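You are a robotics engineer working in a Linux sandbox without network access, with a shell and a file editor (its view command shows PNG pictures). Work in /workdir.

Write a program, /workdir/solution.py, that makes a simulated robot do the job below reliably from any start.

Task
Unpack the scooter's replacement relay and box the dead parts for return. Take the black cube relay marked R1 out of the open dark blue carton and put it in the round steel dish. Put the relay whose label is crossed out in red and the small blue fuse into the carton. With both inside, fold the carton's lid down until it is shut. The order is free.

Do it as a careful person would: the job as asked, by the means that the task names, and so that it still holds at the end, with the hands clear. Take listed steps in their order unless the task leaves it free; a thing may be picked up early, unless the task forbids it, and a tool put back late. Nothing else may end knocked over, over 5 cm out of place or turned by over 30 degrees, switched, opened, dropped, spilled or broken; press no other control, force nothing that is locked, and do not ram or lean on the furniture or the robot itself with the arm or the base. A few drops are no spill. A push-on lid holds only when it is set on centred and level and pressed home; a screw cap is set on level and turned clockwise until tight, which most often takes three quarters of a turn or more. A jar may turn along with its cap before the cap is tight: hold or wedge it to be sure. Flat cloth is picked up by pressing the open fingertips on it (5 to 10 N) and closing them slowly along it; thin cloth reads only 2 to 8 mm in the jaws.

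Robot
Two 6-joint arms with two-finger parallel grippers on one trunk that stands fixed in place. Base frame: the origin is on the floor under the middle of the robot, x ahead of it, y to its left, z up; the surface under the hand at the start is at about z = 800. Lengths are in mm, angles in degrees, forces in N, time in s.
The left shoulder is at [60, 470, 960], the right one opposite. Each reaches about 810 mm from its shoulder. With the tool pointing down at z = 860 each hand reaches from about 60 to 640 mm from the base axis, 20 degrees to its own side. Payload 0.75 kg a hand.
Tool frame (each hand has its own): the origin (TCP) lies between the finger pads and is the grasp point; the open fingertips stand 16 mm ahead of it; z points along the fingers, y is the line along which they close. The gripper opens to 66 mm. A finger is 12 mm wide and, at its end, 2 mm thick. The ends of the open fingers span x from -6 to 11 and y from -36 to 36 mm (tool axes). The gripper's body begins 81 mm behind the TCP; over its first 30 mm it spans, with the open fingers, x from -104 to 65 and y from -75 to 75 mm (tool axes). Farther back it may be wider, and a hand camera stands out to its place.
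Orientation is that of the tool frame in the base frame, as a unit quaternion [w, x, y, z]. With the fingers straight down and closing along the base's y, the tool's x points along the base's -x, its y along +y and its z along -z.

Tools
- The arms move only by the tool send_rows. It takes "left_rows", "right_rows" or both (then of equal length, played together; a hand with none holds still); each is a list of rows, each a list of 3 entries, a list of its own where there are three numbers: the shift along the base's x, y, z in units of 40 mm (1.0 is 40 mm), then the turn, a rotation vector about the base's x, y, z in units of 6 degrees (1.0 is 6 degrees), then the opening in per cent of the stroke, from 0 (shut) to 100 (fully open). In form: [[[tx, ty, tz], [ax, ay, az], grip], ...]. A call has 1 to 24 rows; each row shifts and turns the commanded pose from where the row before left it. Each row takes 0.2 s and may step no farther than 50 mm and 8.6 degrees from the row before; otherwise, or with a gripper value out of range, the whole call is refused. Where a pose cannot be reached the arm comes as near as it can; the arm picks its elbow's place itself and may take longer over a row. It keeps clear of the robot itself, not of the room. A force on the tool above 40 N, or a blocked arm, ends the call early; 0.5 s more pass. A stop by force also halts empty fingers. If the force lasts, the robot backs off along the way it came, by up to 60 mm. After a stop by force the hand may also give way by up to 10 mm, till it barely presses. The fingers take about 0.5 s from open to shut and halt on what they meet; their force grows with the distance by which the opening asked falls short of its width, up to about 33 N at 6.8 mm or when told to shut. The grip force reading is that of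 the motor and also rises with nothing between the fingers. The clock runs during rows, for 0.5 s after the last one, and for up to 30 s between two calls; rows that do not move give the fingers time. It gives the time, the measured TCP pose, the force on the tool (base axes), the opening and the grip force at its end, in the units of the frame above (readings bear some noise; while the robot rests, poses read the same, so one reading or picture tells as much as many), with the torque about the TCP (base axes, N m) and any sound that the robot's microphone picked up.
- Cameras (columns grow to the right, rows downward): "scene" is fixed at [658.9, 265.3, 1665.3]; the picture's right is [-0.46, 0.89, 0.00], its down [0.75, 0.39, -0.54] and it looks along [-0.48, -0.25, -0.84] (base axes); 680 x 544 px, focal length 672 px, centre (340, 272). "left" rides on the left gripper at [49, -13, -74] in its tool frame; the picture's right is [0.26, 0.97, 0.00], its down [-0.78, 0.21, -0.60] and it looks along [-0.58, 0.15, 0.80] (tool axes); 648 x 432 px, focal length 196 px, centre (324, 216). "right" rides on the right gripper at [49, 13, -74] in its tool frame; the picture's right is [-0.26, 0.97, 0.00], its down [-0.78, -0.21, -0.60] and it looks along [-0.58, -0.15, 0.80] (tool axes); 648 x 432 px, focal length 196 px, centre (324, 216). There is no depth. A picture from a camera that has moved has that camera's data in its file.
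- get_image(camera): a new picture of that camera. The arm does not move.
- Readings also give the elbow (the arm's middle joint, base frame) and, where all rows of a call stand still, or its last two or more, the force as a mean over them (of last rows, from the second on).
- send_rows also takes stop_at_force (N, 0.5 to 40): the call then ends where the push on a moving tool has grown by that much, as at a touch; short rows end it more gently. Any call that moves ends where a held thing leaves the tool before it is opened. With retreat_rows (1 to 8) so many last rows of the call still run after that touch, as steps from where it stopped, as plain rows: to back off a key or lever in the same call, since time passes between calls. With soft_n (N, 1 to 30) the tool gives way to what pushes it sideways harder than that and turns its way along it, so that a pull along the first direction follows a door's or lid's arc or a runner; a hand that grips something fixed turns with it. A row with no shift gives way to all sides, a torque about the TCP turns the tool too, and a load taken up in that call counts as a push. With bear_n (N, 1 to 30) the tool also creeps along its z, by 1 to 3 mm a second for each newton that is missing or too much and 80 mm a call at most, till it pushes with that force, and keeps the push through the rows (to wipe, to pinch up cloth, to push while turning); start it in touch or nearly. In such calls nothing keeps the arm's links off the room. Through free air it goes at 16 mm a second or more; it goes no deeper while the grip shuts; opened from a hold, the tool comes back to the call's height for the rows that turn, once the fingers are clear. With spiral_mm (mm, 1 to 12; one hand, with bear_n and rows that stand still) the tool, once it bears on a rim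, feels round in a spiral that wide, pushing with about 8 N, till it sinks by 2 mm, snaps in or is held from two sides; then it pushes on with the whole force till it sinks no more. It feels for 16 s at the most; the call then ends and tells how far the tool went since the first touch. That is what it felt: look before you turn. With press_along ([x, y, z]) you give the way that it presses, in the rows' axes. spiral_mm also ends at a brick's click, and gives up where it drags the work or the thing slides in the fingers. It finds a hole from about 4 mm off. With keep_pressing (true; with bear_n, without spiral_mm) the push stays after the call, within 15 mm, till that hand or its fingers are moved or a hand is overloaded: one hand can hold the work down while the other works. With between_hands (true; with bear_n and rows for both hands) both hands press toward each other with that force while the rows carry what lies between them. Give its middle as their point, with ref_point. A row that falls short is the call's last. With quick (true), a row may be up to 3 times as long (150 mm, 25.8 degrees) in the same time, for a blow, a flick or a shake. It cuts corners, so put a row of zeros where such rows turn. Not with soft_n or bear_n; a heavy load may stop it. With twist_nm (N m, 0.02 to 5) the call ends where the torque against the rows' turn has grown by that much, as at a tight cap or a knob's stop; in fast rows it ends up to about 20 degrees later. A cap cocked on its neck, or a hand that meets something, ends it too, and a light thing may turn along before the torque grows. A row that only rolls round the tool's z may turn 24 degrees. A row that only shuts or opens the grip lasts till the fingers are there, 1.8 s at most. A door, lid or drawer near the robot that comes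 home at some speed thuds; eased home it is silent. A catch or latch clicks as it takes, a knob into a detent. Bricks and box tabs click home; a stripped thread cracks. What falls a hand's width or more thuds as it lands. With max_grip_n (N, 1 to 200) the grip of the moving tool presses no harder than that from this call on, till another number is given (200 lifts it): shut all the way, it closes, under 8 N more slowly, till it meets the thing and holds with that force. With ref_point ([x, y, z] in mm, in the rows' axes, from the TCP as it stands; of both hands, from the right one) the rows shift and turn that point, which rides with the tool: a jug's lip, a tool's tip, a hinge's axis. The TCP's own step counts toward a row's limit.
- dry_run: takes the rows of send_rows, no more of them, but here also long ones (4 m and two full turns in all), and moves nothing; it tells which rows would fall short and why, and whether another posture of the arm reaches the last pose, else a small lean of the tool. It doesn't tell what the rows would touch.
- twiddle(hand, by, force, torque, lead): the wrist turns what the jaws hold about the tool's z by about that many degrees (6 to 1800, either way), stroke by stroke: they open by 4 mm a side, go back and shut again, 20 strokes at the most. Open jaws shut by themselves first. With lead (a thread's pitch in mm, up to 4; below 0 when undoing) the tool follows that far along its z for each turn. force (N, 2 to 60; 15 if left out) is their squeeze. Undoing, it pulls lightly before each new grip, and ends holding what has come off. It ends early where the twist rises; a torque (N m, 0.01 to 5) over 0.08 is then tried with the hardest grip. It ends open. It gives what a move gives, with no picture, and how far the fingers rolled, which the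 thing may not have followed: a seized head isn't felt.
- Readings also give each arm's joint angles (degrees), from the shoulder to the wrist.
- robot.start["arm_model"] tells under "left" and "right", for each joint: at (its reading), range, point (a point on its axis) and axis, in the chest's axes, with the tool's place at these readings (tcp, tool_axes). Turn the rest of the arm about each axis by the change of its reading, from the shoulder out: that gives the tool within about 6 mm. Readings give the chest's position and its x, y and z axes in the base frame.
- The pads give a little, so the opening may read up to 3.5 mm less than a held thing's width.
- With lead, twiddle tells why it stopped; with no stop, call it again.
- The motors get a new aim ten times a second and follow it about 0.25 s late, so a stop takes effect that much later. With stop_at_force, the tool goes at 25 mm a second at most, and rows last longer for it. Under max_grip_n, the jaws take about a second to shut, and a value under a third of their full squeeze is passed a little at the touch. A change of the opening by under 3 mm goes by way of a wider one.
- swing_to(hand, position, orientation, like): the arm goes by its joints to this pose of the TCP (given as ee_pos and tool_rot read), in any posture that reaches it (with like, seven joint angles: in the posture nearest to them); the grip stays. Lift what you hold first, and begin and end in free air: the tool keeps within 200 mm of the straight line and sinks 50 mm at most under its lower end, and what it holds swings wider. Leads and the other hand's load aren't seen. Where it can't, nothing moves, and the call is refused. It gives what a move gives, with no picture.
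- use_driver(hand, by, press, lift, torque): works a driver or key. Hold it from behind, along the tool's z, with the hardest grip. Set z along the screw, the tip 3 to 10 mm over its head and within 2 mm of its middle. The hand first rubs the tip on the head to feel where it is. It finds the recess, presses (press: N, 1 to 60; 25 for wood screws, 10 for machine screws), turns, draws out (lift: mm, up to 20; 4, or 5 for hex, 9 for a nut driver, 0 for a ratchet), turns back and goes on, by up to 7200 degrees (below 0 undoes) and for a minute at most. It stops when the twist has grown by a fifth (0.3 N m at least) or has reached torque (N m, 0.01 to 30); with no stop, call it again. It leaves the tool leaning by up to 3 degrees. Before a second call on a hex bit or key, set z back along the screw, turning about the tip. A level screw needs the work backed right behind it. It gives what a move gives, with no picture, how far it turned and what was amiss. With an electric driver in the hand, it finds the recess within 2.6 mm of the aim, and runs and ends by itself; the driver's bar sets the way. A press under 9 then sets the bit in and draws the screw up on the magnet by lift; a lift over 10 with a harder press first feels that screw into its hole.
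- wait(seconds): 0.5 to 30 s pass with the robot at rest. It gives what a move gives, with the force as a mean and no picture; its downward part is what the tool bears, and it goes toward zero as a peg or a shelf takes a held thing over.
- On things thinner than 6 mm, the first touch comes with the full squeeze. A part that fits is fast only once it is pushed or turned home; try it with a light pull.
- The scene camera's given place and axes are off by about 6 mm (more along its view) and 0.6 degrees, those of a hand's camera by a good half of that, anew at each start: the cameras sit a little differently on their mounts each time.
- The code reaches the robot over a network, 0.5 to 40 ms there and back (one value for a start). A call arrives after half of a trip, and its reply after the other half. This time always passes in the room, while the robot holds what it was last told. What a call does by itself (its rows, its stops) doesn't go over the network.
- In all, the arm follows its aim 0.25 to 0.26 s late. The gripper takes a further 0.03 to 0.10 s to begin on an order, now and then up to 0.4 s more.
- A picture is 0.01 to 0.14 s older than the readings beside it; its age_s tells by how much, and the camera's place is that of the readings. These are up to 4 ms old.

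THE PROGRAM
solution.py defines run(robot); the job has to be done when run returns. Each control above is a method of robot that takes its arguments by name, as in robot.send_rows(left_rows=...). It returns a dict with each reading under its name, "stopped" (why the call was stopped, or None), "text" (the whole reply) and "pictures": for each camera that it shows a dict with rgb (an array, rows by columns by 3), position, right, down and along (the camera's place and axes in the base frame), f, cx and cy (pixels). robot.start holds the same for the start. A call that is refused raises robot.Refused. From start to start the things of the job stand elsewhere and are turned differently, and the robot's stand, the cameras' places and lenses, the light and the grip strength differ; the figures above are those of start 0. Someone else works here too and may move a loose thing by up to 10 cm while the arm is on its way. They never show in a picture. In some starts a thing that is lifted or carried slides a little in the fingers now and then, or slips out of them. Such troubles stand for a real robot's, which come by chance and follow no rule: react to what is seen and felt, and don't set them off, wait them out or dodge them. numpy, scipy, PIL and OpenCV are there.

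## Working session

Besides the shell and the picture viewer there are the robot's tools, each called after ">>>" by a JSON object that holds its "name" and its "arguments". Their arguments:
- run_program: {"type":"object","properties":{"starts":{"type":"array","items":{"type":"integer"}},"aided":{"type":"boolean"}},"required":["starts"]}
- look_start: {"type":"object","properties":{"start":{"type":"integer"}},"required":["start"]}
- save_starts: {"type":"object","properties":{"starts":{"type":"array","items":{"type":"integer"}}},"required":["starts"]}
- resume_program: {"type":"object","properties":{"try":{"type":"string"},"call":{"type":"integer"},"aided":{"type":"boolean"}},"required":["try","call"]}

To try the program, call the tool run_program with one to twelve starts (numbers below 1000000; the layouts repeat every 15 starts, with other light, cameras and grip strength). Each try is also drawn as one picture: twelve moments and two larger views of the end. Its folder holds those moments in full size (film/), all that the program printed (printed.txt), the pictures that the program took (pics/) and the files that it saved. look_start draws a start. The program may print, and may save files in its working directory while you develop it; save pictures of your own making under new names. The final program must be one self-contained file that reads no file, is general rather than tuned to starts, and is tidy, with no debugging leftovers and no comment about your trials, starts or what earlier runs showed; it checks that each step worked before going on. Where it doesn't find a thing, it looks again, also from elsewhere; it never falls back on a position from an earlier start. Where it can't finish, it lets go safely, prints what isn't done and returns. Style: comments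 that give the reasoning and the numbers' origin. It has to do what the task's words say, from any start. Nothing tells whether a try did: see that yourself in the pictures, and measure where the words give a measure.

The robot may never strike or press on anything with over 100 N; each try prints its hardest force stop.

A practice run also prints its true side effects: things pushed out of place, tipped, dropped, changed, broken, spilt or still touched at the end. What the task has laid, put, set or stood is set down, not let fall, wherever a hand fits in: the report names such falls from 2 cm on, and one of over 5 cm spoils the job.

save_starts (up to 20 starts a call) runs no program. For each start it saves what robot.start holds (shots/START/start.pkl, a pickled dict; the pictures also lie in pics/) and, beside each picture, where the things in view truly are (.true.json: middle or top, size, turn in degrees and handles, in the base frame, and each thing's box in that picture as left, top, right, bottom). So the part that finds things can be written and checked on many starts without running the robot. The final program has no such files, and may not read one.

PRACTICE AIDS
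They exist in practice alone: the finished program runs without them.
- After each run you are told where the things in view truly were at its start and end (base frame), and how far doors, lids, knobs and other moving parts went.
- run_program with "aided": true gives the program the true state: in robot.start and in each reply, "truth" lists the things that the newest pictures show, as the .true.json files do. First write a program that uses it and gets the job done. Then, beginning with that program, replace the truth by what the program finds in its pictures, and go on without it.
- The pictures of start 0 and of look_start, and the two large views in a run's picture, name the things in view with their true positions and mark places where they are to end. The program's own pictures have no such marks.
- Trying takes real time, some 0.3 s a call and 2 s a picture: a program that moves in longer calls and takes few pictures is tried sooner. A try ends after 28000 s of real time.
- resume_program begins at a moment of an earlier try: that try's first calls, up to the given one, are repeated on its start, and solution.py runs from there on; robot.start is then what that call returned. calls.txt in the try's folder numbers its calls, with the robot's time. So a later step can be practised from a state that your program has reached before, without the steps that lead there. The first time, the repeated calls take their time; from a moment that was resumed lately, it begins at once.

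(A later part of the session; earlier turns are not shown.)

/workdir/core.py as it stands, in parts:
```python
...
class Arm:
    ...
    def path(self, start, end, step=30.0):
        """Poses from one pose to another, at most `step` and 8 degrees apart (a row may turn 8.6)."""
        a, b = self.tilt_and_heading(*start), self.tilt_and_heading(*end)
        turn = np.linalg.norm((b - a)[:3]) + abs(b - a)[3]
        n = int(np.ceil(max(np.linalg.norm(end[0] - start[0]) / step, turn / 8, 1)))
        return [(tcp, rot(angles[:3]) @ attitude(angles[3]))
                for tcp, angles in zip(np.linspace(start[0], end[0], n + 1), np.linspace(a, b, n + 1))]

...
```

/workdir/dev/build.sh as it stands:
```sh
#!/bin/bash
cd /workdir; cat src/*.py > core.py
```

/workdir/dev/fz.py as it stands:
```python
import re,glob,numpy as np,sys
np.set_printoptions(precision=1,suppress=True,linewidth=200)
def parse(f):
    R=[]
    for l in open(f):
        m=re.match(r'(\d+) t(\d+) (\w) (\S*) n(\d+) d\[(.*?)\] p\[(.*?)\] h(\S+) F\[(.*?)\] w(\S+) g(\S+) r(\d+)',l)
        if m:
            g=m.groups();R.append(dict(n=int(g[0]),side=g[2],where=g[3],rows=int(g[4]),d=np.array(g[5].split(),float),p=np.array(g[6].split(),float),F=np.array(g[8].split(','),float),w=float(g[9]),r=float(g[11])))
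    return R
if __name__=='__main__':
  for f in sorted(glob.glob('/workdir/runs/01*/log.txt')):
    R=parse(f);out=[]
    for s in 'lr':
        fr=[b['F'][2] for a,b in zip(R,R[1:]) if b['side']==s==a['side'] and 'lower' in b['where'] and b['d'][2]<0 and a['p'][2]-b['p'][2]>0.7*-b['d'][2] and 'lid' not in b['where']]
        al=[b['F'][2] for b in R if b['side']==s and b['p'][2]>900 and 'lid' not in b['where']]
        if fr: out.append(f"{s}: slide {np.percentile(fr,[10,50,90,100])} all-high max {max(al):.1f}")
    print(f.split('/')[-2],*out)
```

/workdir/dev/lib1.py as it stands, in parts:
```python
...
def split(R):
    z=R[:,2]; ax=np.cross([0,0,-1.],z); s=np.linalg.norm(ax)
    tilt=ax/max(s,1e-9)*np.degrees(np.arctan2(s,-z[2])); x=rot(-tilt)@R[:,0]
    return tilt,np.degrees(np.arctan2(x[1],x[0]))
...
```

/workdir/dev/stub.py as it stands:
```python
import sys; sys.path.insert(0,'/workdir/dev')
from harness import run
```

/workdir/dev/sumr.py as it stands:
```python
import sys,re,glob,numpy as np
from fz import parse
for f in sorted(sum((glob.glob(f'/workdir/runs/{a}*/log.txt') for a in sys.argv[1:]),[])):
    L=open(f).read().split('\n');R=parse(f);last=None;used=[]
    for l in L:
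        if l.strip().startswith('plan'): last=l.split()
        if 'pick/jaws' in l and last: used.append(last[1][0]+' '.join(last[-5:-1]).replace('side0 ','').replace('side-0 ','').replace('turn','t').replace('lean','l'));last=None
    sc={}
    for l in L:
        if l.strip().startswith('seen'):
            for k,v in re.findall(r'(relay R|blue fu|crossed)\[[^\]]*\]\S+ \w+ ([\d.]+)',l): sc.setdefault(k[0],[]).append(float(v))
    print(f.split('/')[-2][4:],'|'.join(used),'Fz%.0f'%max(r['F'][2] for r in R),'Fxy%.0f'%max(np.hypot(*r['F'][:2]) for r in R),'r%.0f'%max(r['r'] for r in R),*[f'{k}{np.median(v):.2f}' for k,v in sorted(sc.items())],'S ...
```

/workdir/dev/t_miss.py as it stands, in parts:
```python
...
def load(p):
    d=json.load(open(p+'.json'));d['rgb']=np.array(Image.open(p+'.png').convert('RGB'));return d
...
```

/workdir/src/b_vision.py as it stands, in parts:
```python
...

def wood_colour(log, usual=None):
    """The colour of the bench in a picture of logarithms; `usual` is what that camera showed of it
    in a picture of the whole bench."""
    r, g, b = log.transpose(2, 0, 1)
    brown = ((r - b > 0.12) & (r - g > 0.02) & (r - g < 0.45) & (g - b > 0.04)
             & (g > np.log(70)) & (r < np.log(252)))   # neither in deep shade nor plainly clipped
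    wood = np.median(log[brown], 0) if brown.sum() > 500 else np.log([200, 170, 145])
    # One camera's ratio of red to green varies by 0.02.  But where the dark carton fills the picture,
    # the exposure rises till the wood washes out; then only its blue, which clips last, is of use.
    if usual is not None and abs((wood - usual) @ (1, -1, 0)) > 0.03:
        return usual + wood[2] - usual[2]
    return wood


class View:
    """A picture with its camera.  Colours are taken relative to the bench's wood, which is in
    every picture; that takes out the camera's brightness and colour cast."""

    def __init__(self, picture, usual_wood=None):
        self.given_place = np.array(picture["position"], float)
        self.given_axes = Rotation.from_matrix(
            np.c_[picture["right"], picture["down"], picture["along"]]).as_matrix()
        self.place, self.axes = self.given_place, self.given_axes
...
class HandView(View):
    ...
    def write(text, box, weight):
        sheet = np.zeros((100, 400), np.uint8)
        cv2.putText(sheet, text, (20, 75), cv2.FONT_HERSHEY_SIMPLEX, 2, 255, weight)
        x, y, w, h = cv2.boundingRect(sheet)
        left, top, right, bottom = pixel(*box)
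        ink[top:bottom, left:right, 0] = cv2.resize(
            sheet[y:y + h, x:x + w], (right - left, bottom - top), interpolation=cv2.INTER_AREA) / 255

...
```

View /workdir/dev/m1.png

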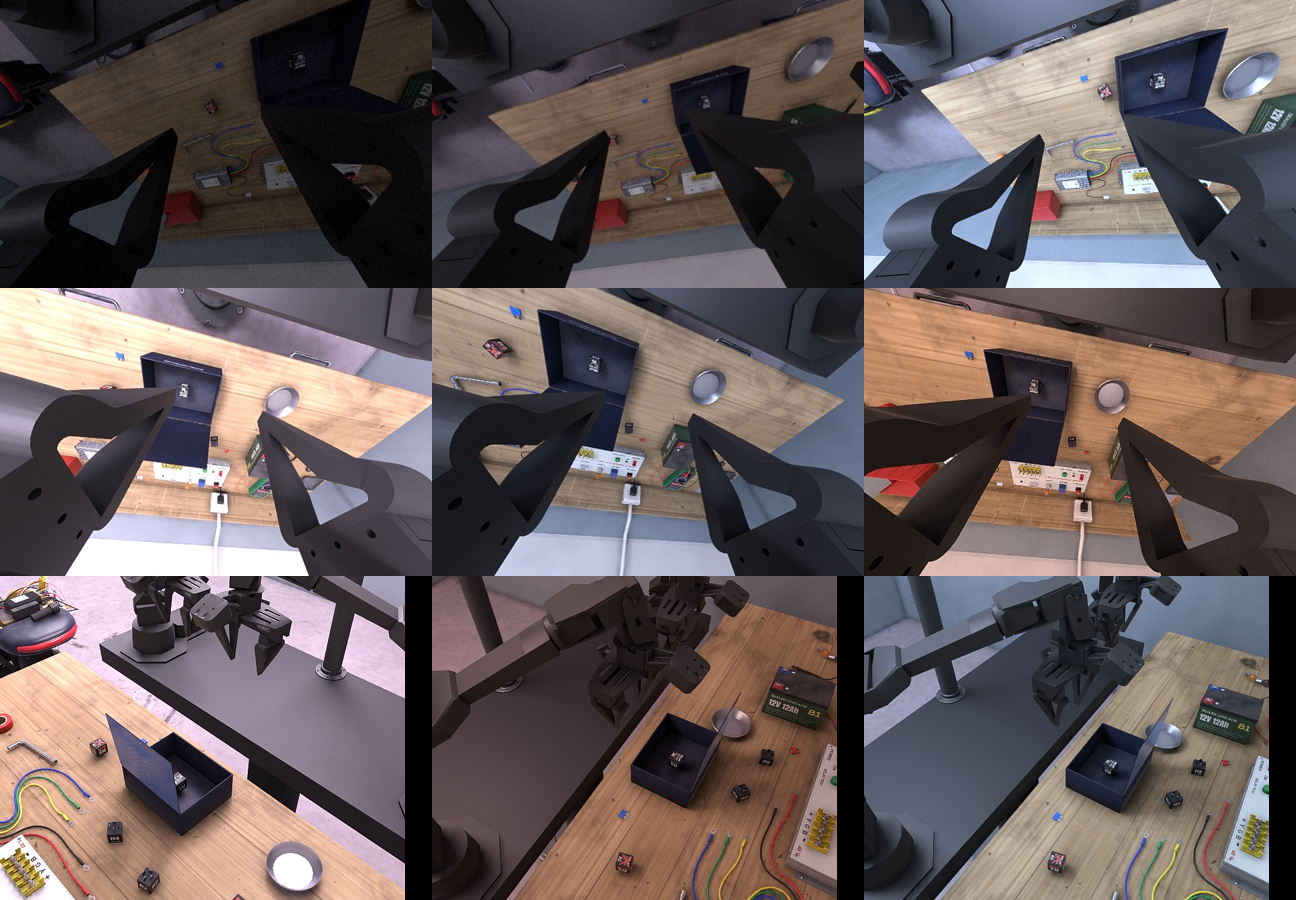

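```bash
cd /workdir && python - <<'E'
s=open('src/b_vision.py').read()
a=s.index('def wood_colour');b=s.index('class View:')
s=s[:a]+'''def wood_colour(log, usual=None):
    """The colour of the bench in a picture of logarithms.  `usual` is what that camera showed of it
    before; without that, the bench has to fill a fifth of what is lit."""
    r, g, b = log.transpose(2, 0, 1)
    lit = (g > np.percentile(g, 90) - 1) & (r < np.log(252))   # neither in deep shade nor clipped
    # Whatever the camera's cast, the wood is the warmest of the large surfaces, by 0.4 over grey.
    warmth = np.percentile((r - b)[lit], 80) if usual is None else usual[0] - usual[2]
    brown = lit & (np.abs(r - b - warmth) < 0.25)
    wood = np.median(log[brown], 0) if usual is None or brown.sum() > 500 else usual
    # One camera's ratio of red to green varies by 0.02.  But where the dark carton fills the picture,
    # the exposure rises till the wood washes out; then only its blue, which clips last, is of use.
    if usual is not None and abs((wood - usual) @ (1, -1, 0)) > 0.03:
        return usual + wood[2] - usual[2]
    return wood


'''+s[b:]
open('src/b_vision.py','w').write(s)
E
bash dev/build.sh
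cat > dev/t_tint2.py <<'E'
import sys,glob,json,numpy as np,cv2,os
sys.path.insert(0,'/workdir');sys.path.insert(0,'/workdir/dev')
from multiprocessing import Pool
from core import wood_colour
from PIL import Image
np.set_printoptions(precision=2,suppress=True,linewidth=200)
cv2.setNumThreads(1)
def L(f): return np.log(cv2.GaussianBlur(np.array(Image.open(f).convert('RGB'),np.float32),(0,0),0.6)+6)
def old(log):
    r, g, b = log.transpose(2, 0, 1)
    brown = ((r - b > 0.12) & (r - g > 0.02) & (r - g < 0.45) & (g - b > 0.04)& (g > np.log(70)) & (r < np.log(252)))
    return np.median(log[brown],0) if brown.sum()>500 else np.log([200,170,145])
def job(run):
    out=[]
    for side in('left','right','scene'):
        fs=sorted(glob.glob(f'{run}/pics/*_{side}.png'))
        if not fs or not os.path.basename(fs[0]).startswith('000'): continue
        first=None
        for f in fs:
            l=L(f);a=old(l);b=wood_colour(l,first)
            if first is None and side!='scene': first=b
            d=b-a;out.append((f,d[1],d[0]-d[1],d[0]-d[2]))
    return out
with Pool(2) as P:
    R=sum(P.map(job,sorted(r for r in glob.glob('runs/02*'))+sorted(glob.glob('shots/*'))),[])
A=np.array([r[1:] for r in R]);print(len(R),'percentiles 1,10,50,90,99 of change in (light, r-g, r-b)');print(np.percentile(A,[1,10,50,90,99],axis=0).T)
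for k in range(3):
    for i in np.argsort(-np.abs(A[:,k]))[:6]: print(k,R[i][0],A[i])
E
time python dev/t_tint2.py
```

```text
1571 percentiles 1,10,50,90,99 of change in (light, r-g, r-b)
[[-0.02 -0.01 -0.   -0.    0.  ]
 [-0.   -0.    0.    0.    0.  ]
 [-0.01 -0.   -0.    0.    0.  ]]
0 runs/024_start3005/pics/025_left.png [-0.61  0.01 -0.09]
0 runs/025_start4006/pics/024_left.png [-0.35  0.02 -0.04]
0 shots/5073/pics/000_right.png [-0.28  0.02  0.05]
0 runs/024_start3012/pics/024_left.png [-0.16 -0.   -0.01]
0 runs/024_start3007/pics/024_left.png [-0.1   0.02  0.02]
0 runs/025_start4008/pics/028_left.png [-0.1  -0.01 -0.03]
1 runs/025_start4004/pics/028_left.png [-0.02  0.17  0.24]
1 runs/025_start4004/pics/050_left.png [0.03 0.14 0.19]
1 runs/025_start4005/pics/187_right.png [0.03 0.06 0.07]
1 runs/025_start4005/pics/024_left.png [0.03 0.05 0.05]
1 runs/023_start52/pics/030_left.png [0.02 0.04 0.08]
1 runs/024_start3010/pics/024_left.png [0.02 0.04 0.05]
2 runs/025_start4004/pics/028_left.png [-0.02  0.17  0.24]
2 runs/025_start4004/pics/050_left.png [0.03 0.14 0.19]
2 runs/024_start3005/pics/025_left.png [-0.61  0.01 -0.09]
2 runs/023_start52/pics/030_left.png [0.02 0.04 0.08]
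2 runs/025_start4005/pics/187_right.png [0.03 0.06 0.07]
2 runs/025_start4005/pics/024_left.png [0.03 0.05 0.05]
real	0m26.727s
user	0m39.581s
sys	0m2.379s
```

```bash
cd /workdir && sed -i 's/np.percentile(g, 90) - 1) \& (r < np.log(252))/np.percentile(g, 98) - 1.1) \& (r < np.log(252))/; s/warmth) < 0.25)/warmth) < 0.2)/' src/b_vision.py && bash dev/build.sh && time python dev/t_tint2.py
```

```text
1571 percentiles 1,10,50,90,99 of change in (light, r-g, r-b)
[[-0.01 -0.   -0.    0.    0.01]
 [-0.    0.    0.    0.    0.  ]
 [-0.01 -0.    0.    0.    0.01]]
0 shots/5073/pics/000_right.png [-0.28  0.02  0.05]
0 runs/025_start4006/pics/024_left.png [0.05 0.01 0.04]
0 runs/024_start3007/pics/024_left.png [0.04 0.03 0.07]
0 runs/024_start3012/pics/024_left.png [ 0.04  0.   -0.  ]
0 shots/38/pics/000_scene.png [ 0.03 -0.   -0.02]
0 runs/025_start4003/pics/163_right.png [-0.03  0.   -0.  ]
1 runs/025_start4004/pics/028_left.png [-0.03  0.17  0.25]
1 runs/025_start4004/pics/050_left.png [-0.    0.14  0.19]
1 runs/025_start4005/pics/187_right.png [0.03 0.06 0.07]
1 runs/025_start4005/pics/024_left.png [0.01 0.06 0.06]
1 runs/023_start52/pics/030_left.png [0.01 0.04 0.08]
1 runs/024_start3010/pics/024_left.png [0.01 0.04 0.05]
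2 runs/025_start4004/pics/028_left.png [-0.03  0.17  0.25]
2 runs/025_start4004/pics/050_left.png [-0.    0.14  0.19]
2 runs/023_start52/pics/030_left.png [0.01 0.04 0.08]
2 runs/025_start4005/pics/187_right.png [0.03 0.06 0.07]
2 runs/024_start3007/pics/024_left.png [0.04 0.03 0.07]
2 runs/025_start4005/pics/024_left.png [0.01 0.06 0.06]
real	0m23.484s
user	0m37.336s
sys	0m2.480s
```

```bash
cd /workdir && cp dev/stub.py solution.py
```

```text
(no output)
```

>>> {"name": "run_program", "arguments": {"starts": [5073,5138,5055,5075,5012,5127,5076,5136,5102,5081,5027,5111]}}

```text
start 5073: the program ran to its end; ended at 205 s after 228 calls; force stops 0; side effects: none; picture: runs/033_start5073/film.png
truly, at the start (base frame, mm): relay middle [340.0, 0.0, 824.0], turned -90.0 degrees; steel dish middle [275.0, 257.0, 812.0], turned -133.0 degrees; crossed-out relay middle [385.0, -231.0, 820.0], turned 105.0 degrees; controller carton top [340.0, 0.0, 804.0], turned -90.0 degrees; blown fuse middle [297.0, -180.0, 802.0], turned -90.0 degrees; controller carton middle [340.0, 0.0, 836.0], turned -90.0 degrees; carton lid middle [422.0, 0.0, 949.0], turned to 95.0 degrees (shut 0.0, open 170.0); blue ring lug middle [491.0, -126.0, 803.0], turned -85.0 degrees; green ring lug middle [525.0, -114.0, 803.0], turned -89.0 degrees; relay middle [530.0, 130.0, 820.0], turned -76.0 degrees; socket wrench middle [515.0, -334.0, 806.0], turned -82.0 degrees; yellow ring lug middle [559.0, -102.0, 803.0], turned -93.0 degrees; blue phase wire middle [573.0, -229.0, 804.0]; green phase wire middle [594.0, -214.0, 804.0]; yellow phase wire middle [614.0, -200.0, 804.0]
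truly, at the end (base frame, mm): relay middle [276.0, 259.0, 824.0], turned -91.0 degrees; steel dish middle [275.0, 257.0, 812.0], turned -133.0 degrees; controller carton middle [339.0, 1.0, 836.0], turned -90.0 degrees; carton lid middle [339.0, 1.0, 874.0], turned to -0.0 degrees (shut 0.0, open 170.0); socket wrench middle [515.0, -334.0, 806.0], turned -82.0 degrees; lead battery middle [540.0, 340.0, 851.0], turned 2.0 degrees; right bench drawer middle [355.0, -290.0, 684.0], slid to 0.0 (shut 0.0, open 320.0); left bench drawer middle [355.0, 390.0, 684.0], slid to 0.0 (shut 0.0, open 320.0); blue ring lug middle [491.0, -126.0, 803.0], turned -85.0 degrees; red bench probe middle [528.0, 404.0, 805.0], turned -174.0 degrees; insulating tape middle [520.0, -490.0, 809.0], turned -90.0 degrees; relay middle [530.0, 130.0, 820.0], turned -76.0 degrees
truly, parts that move: carton lid turns from 0 (shut) to 170 (open) degrees: 95 at the start, -0 to 95.1 on the way, -0 at the end; left bench drawer slides from 0 (shut) to 320 (open) mm: 0 at the start, 0 to 0 on the way, 0 at the end; right bench drawer slides from 0 (shut) to 320 (open) mm: 0 at the start, 0 to 0 on the way, 0 at the end; tester power switch turns from -16 (shut) to 16 (open) degrees: -16 at the start, -16 to -16 on the way, -16 at the end; relay test button slides from 0 (shut) to 4 (open) mm: -0 at the start, -0 to -0 on the way, -0 at the end
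The relay R1 is in its place.
The blue fuse is in its place.
The crossed-out relay is in its place.
The lid is shut.
calls 228 pics 37 cpu 21

start 5138: the program ran to its end; ended at 207 s after 222 calls; force stops 0; side effects: none; picture: runs/033_start5138/film.png
truly, at the start (base frame, mm): relay middle [390.0, 50.0, 824.0], turned -90.0 degrees; steel dish middle [357.0, 339.0, 812.0], turned 21.0 degrees; crossed-out relay middle [446.0, -279.0, 820.0], turned -101.0 degrees; controller carton top [390.0, 50.0, 804.0], turned -90.0 degrees; blown fuse middle [347.0, -130.0, 802.0], turned -90.0 degrees; controller carton middle [390.0, 50.0, 836.0], turned -90.0 degrees; carton lid middle [472.0, 50.0, 949.0], turned to 95.0 degrees (shut 0.0, open 170.0); relay middle [560.0, 50.0, 820.0], turned -40.0 degrees; relay middle [580.0, 180.0, 820.0], turned -76.0 degrees
truly, at the end (base frame, mm): relay middle [353.0, 340.0, 824.0], turned -46.0 degrees; steel dish middle [357.0, 339.0, 812.0], turned 21.0 degrees; controller carton middle [388.0, 53.0, 836.0], turned -90.0 degrees; carton lid middle [388.0, 53.0, 874.0], turned to -0.0 degrees (shut 0.0, open 170.0); socket wrench middle [565.0, -284.0, 806.0], turned -81.0 degrees; right bench drawer middle [405.0, -240.0, 684.0], slid to 0.0 (shut 0.0, open 320.0); lead battery middle [590.0, 390.0, 851.0], turned 2.0 degrees
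truly, parts that move: carton lid turns from 0 (shut) to 170 (open) degrees: 95 at the start, -0 to 95.1 on the way, -0 at the end; left bench drawer slides from 0 (shut) to 320 (open) mm: 0 at the start, 0 to 0 on the way, 0 at the end; right bench drawer slides from 0 (shut) to 320 (open) mm: 0 at the start, 0 to 0 on the way, 0 at the end; tester power switch turns from -16 (shut) to 16 (open) degrees: -16 at the start, -16 to -16 on the way, -16 at the end; relay test button slides from 0 (shut) to 4 (open) mm: -0 at the start, -0 to -0 on the way, -0 at the end
The relay R1 is in its place.
The blue fuse is in its place.
The crossed-out relay is in its place.
The lid is shut.
calls 222 pics 36 cpu 19

start 5055: the program ran to its end; ended at 210 s after 221 calls; force stops 0; side effects: none; picture: runs/033_start5055/film.png
truly, at the start (base frame, mm): relay middle [340.0, 50.0, 824.0], turned -90.0 degrees; steel dish middle [387.0, 262.0, 812.0], turned -74.0 degrees; crossed-out relay middle [336.0, -81.0, 820.0], turned 23.0 degrees; controller carton top [340.0, 50.0, 804.0], turned -90.0 degrees; blown fuse middle [297.0, -130.0, 802.0], turned -90.0 degrees; controller carton middle [340.0, 50.0, 836.0], turned -90.0 degrees; carton lid middle [422.0, 50.0, 949.0], turned to 95.0 degrees (shut 0.0, open 170.0); relay middle [530.0, 180.0, 820.0], turned -76.0 degrees; blue ring lug middle [491.0, -76.0, 803.0], turned -85.0 degrees; relay middle [510.0, 50.0, 820.0], turned -40.0 degrees; green ring lug middle [525.0, -64.0, 803.0], turned -89.0 degrees; lead battery middle [540.0, 390.0, 851.0], turned 2.0 degrees; yellow ring lug middle [559.0, -52.0, 803.0], turned -93.0 degrees; car fuse middle [587.0, 248.0, 802.0], turned -60.0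 degrees; socket wrench middle [515.0, -284.0, 806.0], turned -82.0 degrees; blue phase wire middle [573.0, -179.0, 804.0]
truly, at the end (base frame, mm): relay middle [387.0, 264.0, 824.0], turned -46.0 degrees; steel dish middle [385.0, 264.0, 812.0], turned -74.0 degrees; controller carton middle [337.0, 54.0, 836.0], turned -90.0 degrees; carton lid middle [337.0, 54.0, 874.0], turned to -0.0 degrees (shut 0.0, open 170.0); socket wrench middle [515.0, -284.0, 806.0], turned -82.0 degrees; lead battery middle [540.0, 390.0, 851.0], turned 2.0 degrees; right bench drawer middle [355.0, -240.0, 684.0], slid to 0.0 (shut 0.0, open 320.0); insulating tape middle [520.0, -440.0, 809.0], turned -90.0 degrees; relay middle [530.0, 180.0, 820.0], turned -76.0 degrees; left bench drawer middle [355.0, 440.0, 684.0], slid to 0.0 (shut 0.0, open 320.0); red bench probe middle [528.0, 454.0, 805.0], turned -174.0 degrees; blue ring lug middle [491.0, -76.0, 803.0], turned -85.0 degrees
truly, parts that move: carton lid turns from 0 (shut) to 170 (open) degrees: 95 at the start, -0 to 95 on the way, -0 at the end; left bench drawer slides from 0 (shut) to 320 (open) mm: 0 at the start, 0 to 0 on the way, 0 at the end; right bench drawer slides from 0 (shut) to 320 (open) mm: 0 at the start, 0 to 0 on the way, 0 at the end; tester power switch turns from -16 (shut) to 16 (open) degrees: -16 at the start, -16 to -16 on the way, -16 at the end; relay test button slides from 0 (shut) to 4 (open) mm: -0 at the start, -0 to -0 on the way, -0 at the end
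The relay R1 is in its place.
The blue fuse is in its place.
The crossed-out relay is in its place.
The lid is shut.
calls 221 pics 34 cpu 21

start 5075: the program ran to its end; ended at 222 s after 242 calls; force stops 0; side effects: none; picture: runs/033_start5075/film.png
truly, at the start (base frame, mm): relay middle [390.0, 0.0, 824.0], turned -90.0 degrees; steel dish middle [367.0, 301.0, 812.0], turned 82.0 degrees; crossed-out relay middle [446.0, -219.0, 820.0], turned 90.0 degrees; controller carton top [390.0, 0.0, 804.0], turned -90.0 degrees; blown fuse middle [347.0, -180.0, 802.0], turned -90.0 degrees; controller carton middle [390.0, 0.0, 836.0], turned -90.0 degrees; carton lid middle [472.0, 0.0, 949.0], turned to 95.0 degrees (shut 0.0, open 170.0); blue ring lug middle [541.0, -126.0, 803.0], turned -85.0 degrees; relay middle [560.0, 0.0, 820.0], turned -40.0 degrees; relay middle [580.0, 130.0, 820.0], turned -76.0 degrees; green ring lug middle [575.0, -114.0, 803.0], turned -89.0 degrees
truly, at the end (base frame, mm): relay middle [363.0, 301.0, 824.0], turned -91.0 degrees; steel dish middle [368.0, 300.0, 812.0], turned 82.0 degrees; controller carton middle [388.0, -3.0, 836.0], turned -90.0 degrees; carton lid middle [388.0, -3.0, 874.0], turned to -0.0 degrees (shut 0.0, open 170.0); socket wrench middle [565.0, -334.0, 806.0], turned -82.0 degrees; right bench drawer middle [405.0, -290.0, 684.0], slid to 0.0 (shut 0.0, open 320.0); left bench drawer middle [405.0, 390.0, 684.0], slid to 0.0 (shut 0.0, open 320.0); lead battery middle [590.0, 340.0, 851.0], turned 2.0 degrees
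truly, parts that move: carton lid turns from 0 (shut) to 170 (open) degrees: 95 at the start, -0 to 95 on the way, -0 at the end; left bench drawer slides from 0 (shut) to 320 (open) mm: 0 at the start, 0 to 0 on the way, 0 at the end; right bench drawer slides from 0 (shut) to 320 (open) mm: 0 at the start, 0 to 0 on the way, 0 at the end; tester power switch turns from -16 (shut) to 16 (open) degrees: -16 at the start, -16 to -16 on the way, -16 at the end; relay test button slides from 0 (shut) to 4 (open) mm: -0 at the start, -0 to -0 on the way, -0 at the end
The relay R1 is in its place.
The blue fuse is in its place.
The crossed-out relay is in its place.
The lid is shut.
calls 242 pics 44 cpu 22

start 5012: the program ran to its end; ended at 198 s after 210 calls; force stops 0; side effects: none; picture: runs/033_start5012/film.png
truly, at the start (base frame, mm): relay middle [340.0, 0.0, 824.0], turned -90.0 degrees; steel dish middle [307.0, 317.0, 812.0], turned -2.0 degrees; crossed-out relay middle [379.0, -224.0, 820.0], turned -45.0 degrees; controller carton top [340.0, 0.0, 804.0], turned -90.0 degrees; blown fuse middle [297.0, -180.0, 802.0], turned -90.0 degrees; controller carton middle [340.0, 0.0, 836.0], turned -90.0 degrees; carton lid middle [422.0, 0.0, 949.0], turned to 95.0 degrees (shut 0.0, open 170.0); blue ring lug middle [491.0, -126.0, 803.0], turned -85.0 degrees; relay middle [530.0, 130.0, 820.0], turned -76.0 degrees; relay middle [510.0, 0.0, 820.0], turned -40.0 degrees; green ring lug middle [525.0, -114.0, 803.0], turned -89.0 degrees; yellow ring lug middle [559.0, -102.0, 803.0], turned -93.0 degrees
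truly, at the end (base frame, mm): relay middle [305.0, 322.0, 824.0], turned -45.0 degrees; steel dish middle [307.0, 317.0, 812.0], turned -2.0 degrees; controller carton middle [338.0, -4.0, 836.0], turned -90.0 degrees; carton lid middle [338.0, -4.0, 874.0], turned to -0.0 degrees (shut 0.0, open 170.0); lead battery middle [540.0, 340.0, 851.0], turned 2.0 degrees; socket wrench middle [515.0, -334.0, 806.0], turned -81.0 degrees; right bench drawer middle [355.0, -290.0, 684.0], slid to 0.0 (shut 0.0, open 320.0); blue ring lug middle [491.0, -126.0, 803.0], turned -85.0 degrees; left bench drawer middle [355.0, 390.0, 684.0], slid to 0.0 (shut 0.0, open 320.0); red bench probe middle [528.0, 404.0, 805.0], turned -174.0 degrees; insulating tape middle [520.0, -490.0, 809.0], turned -90.0 degrees; relay middle [530.0, 130.0, 820.0], turned -76.0 degrees
truly, parts that move: carton lid turns from 0 (shut) to 170 (open) degrees: 95 at the start, -0 to 95.1 on the way, -0 at the end; left bench drawer slides from 0 (shut) to 320 (open) mm: 0 at the start, 0 to 0 on the way, 0 at the end; right bench drawer slides from 0 (shut) to 320 (open) mm: 0 at the start, 0 to 0 on the way, 0 at the end; relay test button slides from 0 (shut) to 4 (open) mm: -0 at the start, -0 to -0 on the way, -0 at the end
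The relay R1 is in its place.
The blue fuse is in its place.
The crossed-out relay is in its place.
The lid is shut.
calls 210 pics 36 cpu 20

start 5127: the program ran to its end; ended at 220 s after 227 calls; force stops 0; side effects: none; picture: runs/033_start5127/film.png
truly, at the start (base frame, mm): relay middle [340.0, 0.0, 824.0], turned -90.0 degrees; steel dish middle [336.0, 223.0, 812.0], turned 6.0 degrees; crossed-out relay middle [445.0, -176.0, 820.0], turned -93.0 degrees; controller carton top [340.0, 0.0, 804.0], turned -90.0 degrees; blown fuse middle [297.0, -180.0, 802.0], turned -90.0 degrees; controller carton middle [340.0, 0.0, 836.0], turned -90.0 degrees; carton lid middle [422.0, 0.0, 949.0], turned to 95.0 degrees (shut 0.0, open 170.0); blue ring lug middle [491.0, -126.0, 803.0], turned -85.0 degrees; relay middle [530.0, 130.0, 820.0], turned -76.0 degrees; relay middle [510.0, 0.0, 820.0], turned -40.0 degrees; green ring lug middle [525.0, -114.0, 803.0], turned -89.0 degrees; yellow ring lug middle [559.0, -102.0, 803.0], turned -93.0 degrees
truly, at the end (base frame, mm): relay middle [337.0, 227.0, 824.0], turned -90.0 degrees; steel dish middle [336.0, 223.0, 812.0], turned 6.0 degrees; controller carton middle [337.0, 7.0, 836.0], turned -90.0 degrees; carton lid middle [337.0, 7.0, 874.0], turned to -0.0 degrees (shut 0.0, open 170.0); socket wrench middle [515.0, -334.0, 806.0], turned -82.0 degrees; lead battery middle [540.0, 340.0, 851.0], turned 2.0 degrees; right bench drawer middle [355.0, -290.0, 684.0], slid to 0.0 (shut 0.0, open 320.0); blue ring lug middle [491.0, -126.0, 803.0], turned -85.0 degrees; left bench drawer middle [355.0, 390.0, 684.0], slid to 0.0 (shut 0.0, open 320.0); red bench probe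 middle [528.0, 404.0, 805.0], turned -174.0 degrees; insulating tape middle [520.0, -490.0, 809.0], turned -90.0 degrees; relay middle [530.0, 130.0, 820.0], turned -76.0 degrees; green ring lug middle [525.0, -114.0, 803.0], turned -89.0 degrees; blue phase wire middle [573.0, -229.0, 804.0]
truly, parts that move: carton lid turns from 0 (shut) to 170 (open) degrees: 95 at the start, -0 to 95.1 on the way, -0 at the end; left bench drawer slides from 0 (shut) to 320 (open) mm: 0 at the start, 0 to 0 on the way, 0 at the end; right bench drawer slides from 0 (shut) to 320 (open) mm: 0 at the start, 0 to 0 on the way, 0 at the end; tester power switch turns from -16 (shut) to 16 (open) degrees: -16 at the start, -16 to -16 on the way, -16 at the end; relay test button slides from 0 (shut) to 4 (open) mm: -0 at the start, -0 to -0 on the way, -0 at the end
The relay R1 is in its place.
The blue fuse is in its place.
The crossed-out relay is in its place.
The lid is shut.
calls 227 pics 35 cpu 20

start 5076: the program ran to its end; ended at 207 s after 223 calls; force stops 0; side effects: none; picture: runs/033_start5076/film.png
truly, at the start (base frame, mm): relay middle [340.0, 0.0, 824.0], turned -90.0 degrees; steel dish middle [411.0, 191.0, 812.0], turned 99.0 degrees; crossed-out relay middle [361.0, -284.0, 820.0], turned -76.0 degrees; controller carton top [340.0, 0.0, 804.0], turned -90.0 degrees; blown fuse middle [297.0, -180.0, 802.0], turned -90.0 degrees; controller carton middle [340.0, 0.0, 836.0], turned -90.0 degrees; carton lid middle [422.0, 0.0, 949.0], turned to 95.0 degrees (shut 0.0, open 170.0); relay middle [510.0, 0.0, 820.0], turned -40.0 degrees; blue ring lug middle [491.0, -126.0, 803.0], turned -85.0 degrees; relay middle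 [530.0, 130.0, 820.0], turned -76.0 degrees; green ring lug middle [525.0, -114.0, 803.0], turned -89.0 degrees; yellow ring lug middle [559.0, -102.0, 803.0], turned -93.0 degrees; socket wrench middle [515.0, -334.0, 806.0], turned -82.0 degrees; blue phase wire middle [573.0, -229.0, 804.0]
truly, at the end (base frame, mm): relay middle [413.0, 191.0, 824.0], turned -90.0 degrees; steel dish middle [410.0, 192.0, 812.0], turned 99.0 degrees; controller carton middle [336.0, 9.0, 836.0], turned -91.0 degrees; carton lid middle [336.0, 9.0, 874.0], turned to -0.0 degrees (shut 0.0, open 170.0); lead battery middle [540.0, 340.0, 851.0], turned 2.0 degrees; socket wrench middle [515.0, -334.0, 806.0], turned -82.0 degrees; right bench drawer middle [355.0, -290.0, 684.0], slid to 0.0 (shut 0.0, open 320.0); left bench drawer middle [355.0, 390.0, 684.0], slid to 0.0 (shut 0.0, open 320.0); blue ring lug middle [491.0, -126.0, 803.0], turned -85.0 degrees; red bench probe middle [528.0, 404.0, 805.0], turned -174.0 degrees; insulating tape middle [520.0, -490.0, 809.0], turned -90.0 degrees; relay middle [530.0, 130.0, 820.0], turned -76.0 degrees; green ring lug middle [525.0, -114.0, 803.0], turned -89.0 degrees; blue phase wire middle [573.0, -229.0, 804.0]
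truly, parts that move: carton lid turns from 0 (shut) to 170 (open) degrees: 95 at the start, -0 to 95.5 on the way, -0 at the end; left bench drawer slides from 0 (shut) to 320 (open) mm: 0 at the start, 0 to 0 on the way, 0 at the end; right bench drawer slides from 0 (shut) to 320 (open) mm: 0 at the start, 0 to 0 on the way, 0 at the end; relay test button slides from 0 (shut) to 4 (open) mm: -0 at the start, -0 to -0 on the way, -0 at the end
The relay R1 is in its place.
The blue fuse is in its place.
The crossed-out relay is in its place.
The lid is shut.
calls 223 pics 37 cpu 23

start 5136: the program ran to its end; ended at 202 s after 220 calls; force stops 0; side effects: none; picture: runs/033_start5136/film.png
truly, at the start (base frame, mm): relay middle [340.0, 0.0, 824.0], turned -90.0 degrees; steel dish middle [411.0, 191.0, 812.0], turned 99.0 degrees; crossed-out relay middle [361.0, -284.0, 820.0], turned -76.0 degrees; controller carton top [340.0, 0.0, 804.0], turned -90.0 degrees; blown fuse middle [297.0, -180.0, 802.0], turned -90.0 degrees; controller carton middle [340.0, 0.0, 836.0], turned -90.0 degrees; carton lid middle [422.0, 0.0, 949.0], turned to 95.0 degrees (shut 0.0, open 170.0); blue ring lug middle [491.0, -126.0, 803.0], turned -85.0 degrees; green ring lug middle [525.0, -114.0, 803.0], turned -89.0 degrees; relay middle [510.0, 0.0, 820.0], turned -40.0 degrees; relay middle [530.0, 130.0, 820.0], turned -76.0 degrees; yellow ring lug middle [559.0, -102.0, 803.0], turned -93.0 degrees; socket wrench middle [515.0, -334.0, 806.0], turned -81.0 degrees; blue phase wire middle [573.0, -229.0, 804.0]; green phase wire middle [594.0, -214.0, 804.0]; yellow phase wire middle [614.0, -199.0, 804.0]
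truly, at the end (base frame, mm): relay middle [412.0, 193.0, 824.0], turned -90.0 degrees; steel dish middle [410.0, 192.0, 812.0], turned 99.0 degrees; controller carton middle [335.0, 9.0, 836.0], turned -90.0 degrees; carton lid middle [335.0, 9.0, 874.0], turned to -0.0 degrees (shut 0.0, open 170.0); lead battery middle [540.0, 340.0, 851.0], turned 2.0 degrees; socket wrench middle [515.0, -334.0, 806.0], turned -81.0 degrees; right bench drawer middle [355.0, -290.0, 684.0], slid to 0.0 (shut 0.0, open 320.0); left bench drawer middle [355.0, 390.0, 684.0], slid to 0.0 (shut 0.0, open 320.0); red bench probe middle [528.0, 404.0, 805.0], turned -174.0 degrees; blue ring lug middle [491.0, -126.0, 803.0], turned -85.0 degrees; insulating tape middle [520.0, -490.0, 809.0], turned -90.0 degrees; relay middle [530.0, 130.0, 820.0], turned -76.0 degrees; green ring lug middle [525.0, -114.0, 803.0], turned -89.0 degrees
truly, parts that move: carton lid turns from 0 (shut) to 170 (open) degrees: 95 at the start, -0 to 95.1 on the way, -0 at the end; left bench drawer slides from 0 (shut) to 320 (open) mm: 0 at the start, 0 to 0 on the way, 0 at the end; right bench drawer slides from 0 (shut) to 320 (open) mm: 0 at the start, 0 to 0 on the way, 0 at the end; relay test button slides from 0 (shut) to 4 (open) mm: -0 at the start, -0 to -0 on the way, -0 at the end
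The relay R1 is in its place.
The blue fuse is in its place.
The crossed-out relay is in its place.
The lid is shut.
calls 220 pics 36 cpu 22

start 5102: the program ran to its end; ended at 194 s after 210 calls; force stops 0; side effects: none; picture: runs/033_start5102/film.png
truly, at the start (base frame, mm): relay middle [340.0, 0.0, 824.0], turned -90.0 degrees; steel dish middle [307.0, 317.0, 812.0], turned -2.0 degrees; crossed-out relay middle [379.0, -224.0, 820.0], turned -45.0 degrees; controller carton top [340.0, 0.0, 804.0], turned -90.0 degrees; blown fuse middle [297.0, -180.0, 802.0], turned -90.0 degrees; controller carton middle [340.0, 0.0, 836.0], turned -90.0 degrees; carton lid middle [422.0, 0.0, 949.0], turned to 95.0 degrees (shut 0.0, open 170.0); relay middle [510.0, 0.0, 820.0], turned -40.0 degrees; blue ring lug middle [491.0, -126.0, 803.0], turned -85.0 degrees; relay middle [530.0, 130.0, 820.0], turned -76.0 degrees; green ring lug middle [525.0, -114.0, 803.0], turned -89.0 degrees; yellow ring lug middle [559.0, -102.0, 803.0], turned -93.0 degrees
truly, at the end (base frame, mm): relay middle [305.0, 319.0, 824.0], turned -45.0 degrees; steel dish middle [307.0, 317.0, 812.0], turned -2.0 degrees; controller carton middle [338.0, -1.0, 836.0], turned -90.0 degrees; carton lid middle [338.0, -1.0, 874.0], turned to -0.0 degrees (shut 0.0, open 170.0); lead battery middle [540.0, 340.0, 851.0], turned 2.0 degrees; socket wrench middle [515.0, -334.0, 806.0], turned -82.0 degrees; right bench drawer middle [355.0, -290.0, 684.0], slid to 0.0 (shut 0.0, open 320.0); left bench drawer middle [355.0, 390.0, 684.0], slid to 0.0 (shut 0.0, open 320.0); blue ring lug middle [491.0, -126.0, 803.0], turned -85.0 degrees; red bench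 probe middle [528.0, 404.0, 805.0], turned -174.0 degrees; insulating tape middle [520.0, -490.0, 809.0], turned -90.0 degrees; relay middle [530.0, 130.0, 820.0], turned -76.0 degrees
truly, parts that move: carton lid turns from 0 (shut) to 170 (open) degrees: 95 at the start, -0 to 95 on the way, -0 at the end; left bench drawer slides from 0 (shut) to 320 (open) mm: 0 at the start, 0 to 0 on the way, 0 at the end; right bench drawer slides from 0 (shut) to 320 (open) mm: 0 at the start, 0 to 0 on the way, 0 at the end; tester power switch turns from -16 (shut) to 16 (open) degrees: -16 at the start, -16 to -16 on the way, -16 at the end
The relay R1 is in its place.
The blue fuse is in its place.
The crossed-out relay is in its place.
The lid is shut.
calls 210 pics 35 cpu 21

start 5081: the program ran to its end; ended at 196 s after 214 calls; force stops 0; side effects: none; picture: runs/033_start5081/film.png
truly, at the start (base frame, mm): relay middle [390.0, 50.0, 824.0], turned -90.0 degrees; steel dish middle [388.0, 290.0, 812.0], turned -88.0 degrees; crossed-out relay middle [430.0, -209.0, 820.0], turned -51.0 degrees; controller carton top [390.0, 50.0, 804.0], turned -90.0 degrees; blown fuse middle [347.0, -130.0, 802.0], turned -90.0 degrees; controller carton middle [390.0, 50.0, 836.0], turned -90.0 degrees; carton lid middle [472.0, 50.0, 949.0], turned to 95.0 degrees (shut 0.0, open 170.0); blue ring lug middle [541.0, -76.0, 803.0], turned -85.0 degrees; relay middle [560.0, 50.0, 820.0], turned -40.0 degrees; green ring lug middle [575.0, -64.0, 803.0], turned -89.0 degrees
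truly, at the end (base frame, mm): relay middle [389.0, 291.0, 824.0], turned -89.0 degrees; steel dish middle [387.0, 291.0, 812.0], turned -88.0 degrees; controller carton middle [389.0, 52.0, 836.0], turned -90.0 degrees; carton lid middle [389.0, 52.0, 874.0], turned to -0.0 degrees (shut 0.0, open 170.0); socket wrench middle [565.0, -284.0, 806.0], turned -82.0 degrees; right bench drawer middle [405.0, -240.0, 684.0], slid to 0.0 (shut 0.0, open 320.0); lead battery middle [590.0, 390.0, 851.0], turned 2.0 degrees
truly, parts that move: carton lid turns from 0 (shut) to 170 (open) degrees: 95 at the start, -0 to 95 on the way, -0 at the end; right bench drawer slides from 0 (shut) to 320 (open) mm: 0 at the start, 0 to 0 on the way, 0 at the end; left bench drawer slides from 0 (shut) to 320 (open) mm: 0 at the start, 0 to 0 on the way, 0 at the end; tester power switch turns from -16 (shut) to 16 (open) degrees: -16 at the start, -16 to -16 on the way, -16 at the end; relay test button slides from 0 (shut) to 4 (open) mm: -0 at the start, -0 to -0 on the way, -0 at the end
The relay R1 is in its place.
The blue fuse is in its place.
The crossed-out relay is in its place.
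The lid is shut.
calls 214 pics 35 cpu 21

start 5027: the program ran to its end; ended at 197 s after 218 calls; force stops 0; side effects: none; picture: runs/033_start5027/film.png
truly, at the start (base frame, mm): relay middle [340.0, 0.0, 824.0], turned -90.0 degrees; steel dish middle [307.0, 317.0, 812.0], turned -2.0 degrees; crossed-out relay middle [379.0, -224.0, 820.0], turned -45.0 degrees; controller carton top [340.0, 0.0, 804.0], turned -90.0 degrees; blown fuse middle [297.0, -180.0, 802.0], turned -90.0 degrees; controller carton middle [340.0, 0.0, 836.0], turned -90.0 degrees; carton lid middle [422.0, 0.0, 949.0], turned to 95.0 degrees (shut 0.0, open 170.0); relay middle [510.0, 0.0, 820.0], turned -40.0 degrees; blue ring lug middle [491.0, -126.0, 803.0], turned -85.0 degrees; relay middle [530.0, 130.0, 820.0], turned -76.0 degrees; green ring lug middle [525.0, -114.0, 803.0], turned -89.0 degrees; yellow ring lug middle [559.0, -102.0, 803.0], turned -93.0 degrees
truly, at the end (base frame, mm): relay middle [302.0, 321.0, 824.0], turned -45.0 degrees; steel dish middle [307.0, 317.0, 812.0], turned -2.0 degrees; controller carton middle [338.0, 3.0, 836.0], turned -90.0 degrees; carton lid middle [338.0, 3.0, 874.0], turned to -0.0 degrees (shut 0.0, open 170.0); lead battery middle [540.0, 340.0, 851.0], turned 2.0 degrees; socket wrench middle [515.0, -334.0, 806.0], turned -81.0 degrees; right bench drawer middle [355.0, -290.0, 684.0], slid to 0.0 (shut 0.0, open 320.0); left bench drawer middle [355.0, 390.0, 684.0], slid to 0.0 (shut 0.0, open 320.0); blue ring lug middle [491.0, -126.0, 803.0], turned -85.0 degrees; red bench probe middle [528.0, 404.0, 805.0], turned -174.0 degrees; insulating tape middle [520.0, -490.0, 809.0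], turned -90.0 degrees; relay middle [530.0, 130.0, 820.0], turned -76.0 degrees
truly, parts that move: carton lid turns from 0 (shut) to 170 (open) degrees: 95 at the start, -0 to 95.1 on the way, -0 at the end; left bench drawer slides from 0 (shut) to 320 (open) mm: 0 at the start, 0 to 0 on the way, 0 at the end; right bench drawer slides from 0 (shut) to 320 (open) mm: 0 at the start, 0 to 0 on the way, 0 at the end
The relay R1 is in its place.
The blue fuse is in its place.
The crossed-out relay is in its place.
The lid is shut.
calls 218 pics 36 cpu 20

start 5111: the program ran to its end; ended at 214 s after 232 calls; force stops 0; side effects: none; picture: runs/033_start5111/film.png
truly, at the start (base frame, mm): relay middle [390.0, 50.0, 824.0], turned -90.0 degrees; steel dish middle [388.0, 290.0, 812.0], turned -88.0 degrees; crossed-out relay middle [430.0, -209.0, 820.0], turned -51.0 degrees; controller carton top [390.0, 50.0, 804.0], turned -90.0 degrees; blown fuse middle [347.0, -130.0, 802.0], turned -90.0 degrees; controller carton middle [390.0, 50.0, 836.0], turned -90.0 degrees; carton lid middle [472.0, 50.0, 949.0], turned to 95.0 degrees (shut 0.0, open 170.0); blue ring lug middle [541.0, -76.0, 803.0], turned -85.0 degrees; relay middle [560.0, 50.0, 820.0], turned -40.0 degrees; green ring lug middle [575.0, -64.0, 803.0], turned -89.0 degrees
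truly, at the end (base frame, mm): relay middle [390.0, 291.0, 824.0], turned -90.0 degrees; steel dish middle [387.0, 291.0, 812.0], turned -88.0 degrees; controller carton middle [388.0, 54.0, 836.0], turned -90.0 degrees; carton lid middle [388.0, 54.0, 874.0], turned to -0.0 degrees (shut 0.0, open 170.0); socket wrench middle [565.0, -284.0, 806.0], turned -82.0 degrees; right bench drawer middle [405.0, -240.0, 684.0], slid to 0.0 (shut 0.0, open 320.0); lead battery middle [590.0, 390.0, 851.0], turned 2.0 degrees
truly, parts that move: carton lid turns from 0 (shut) to 170 (open) degrees: 95 at the start, -0 to 95 on the way, -0 at the end; right bench drawer slides from 0 (shut) to 320 (open) mm: 0 at the start, 0 to 0 on the way, 0 at the end; left bench drawer slides from 0 (shut) to 320 (open) mm: 0 at the start, 0 to 0 on the way, 0 at the end; tester power switch turns from -16 (shut) to 16 (open) degrees: -16 at the start, -16 to -16 on the way, -16 at the end; relay test button slides from 0 (shut) to 4 (open) mm: -0 at the start, -0 to -0 on the way, -0 at the end
The relay R1 is in its place.
The blue fuse is in its place.
The crossed-out relay is in its place.
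The lid is shut.
calls 232 pics 37 cpu 21
```

```bash
cd /workdir/dev && python sumr.py 033 | cut -c1-260; cat > inside.py <<'E'
# montage: the last scene picture with the lid still open, and the final one, cropped round the carton
import sys,glob,json,numpy as np
sys.path.insert(0,'/workdir');sys.path.insert(0,'/workdir/dev')
from PIL import Image,ImageDraw
import re
runs=sorted(glob.glob(f'/workdir/runs/{sys.argv[1]}*'));W=216
m=Image.new('RGB',(6*W,((len(runs)+2)//3)*W))
for i,r in enumerate(runs):
    sc=sorted(glob.glob(r+'/pics/*_scene.png'));hand=[f for f in sorted(glob.glob(r+'/pics/*_right.png')+glob.glob(r+'/pics/*_left.png')) if f.split('/')[-1]<sc[-3].split('/')[-1]][-1]
    for k,f in enumerate((hand,sc[-1])):
        d=json.load(open(f[:-4]+'.json'));im=Image.open(f).convert('RGB')
        q=(np.array([365,70 if k else 20,820])-d['position'])@np.c_[d['right'],d['down'],d['along']];u=q[:2]/q[2]*d['f']+(d['cx'],d['cy'])
        h=190 if k else 150
        if not k: u=np.array([324,170])
        m.paste(im.crop((int(u[0]-h),int(u[1]-h),int(u[0]+h),int(u[1]+h))).resize((W,W)),(((i%3)*2+k)*W,(i//3)*W))
    ImageDraw.Draw(m).text(((i%3)*2*W+3,(i//3)*W+3),r.split('start')[-1],fill='yellow')
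m.save('/workdir/dev/m1.png')
E
python inside.py 033
```

```text
start5012 lc0.8 l5 t90|rc0.2 l0 t-180|rc2.1 l15 t0 Fz25 Fxy27 r574 b0.88 c0.86 r0.85 SB 0
start5027 lc0.8 l5 t90|rc0.2 l0 t-180|rc1.8 l15 t0 Fz20 Fxy28 r573 b0.81 c0.82 r0.84 SB 0
start5055 lc0.5 l5 t90|rc3.3 l10 t-180|rc10.4 l20 t90 Fz19 Fxy28 r580 b0.88 c0.88 r0.81 SB 0
start5073 lc0.8 l10 t90|rc0.2 l0 t-180|rc1.1 l15 t-90 Fz24 Fxy26 r566 b0.92 c0.90 r0.88 SB 0
start5075 lc2.8 l20 t90|rc0.7 l5 t-180|rc1.7 l15 t-90 Fz17 Fxy28 r575 b0.81 c0.85 r0.87 SB 0
start5076 lc0.7 l5 t90|rc0.1 l0 t-180|rc1.8 l15 t90 Fz16 Fxy26 r572 b0.85 c0.88 r0.89 SB 0
start5081 lc0.5 l5 t90|rc10.1 l5 t-180|rc12.3 l-20 t0 Fz17 Fxy34 r591 b0.77 c0.87 r0.88 SB 0
start5102 lc0.9 l5 t90|rc0.2 l0 t-180|rc1.4 l15 t0 Fz26 Fxy28 r578 b0.88 c0.86 r0.82 SB 0
start5111 lc0.5 l5 t90|rc9.9 l5 t-180|rc12.3 l20 t-180 Fz21 Fxy29 r596 b0.83 c0.82 r0.85 SB 0
start5127 lc1.0 l10 t90|rc0.1 l0 t-180|rc2.7 l15 t-90 Fz19 Fxy28 r570 b0.85 c0.86 r0.87 SB 0
start5136 lc0.8 l5 t90|rc0.1 l0 t-180|rc1.9 l15 t90 Fz23 Fxy26 r572 b0.88 c0.89 r0.88 SB 0
start5138 lc0.5 l5 t90|rc12.6 l5 t-180|rc13.7 l20 t-180 Fz20 Fxy30 r596 b0.87 c0.88 r0.88 SB 0
```

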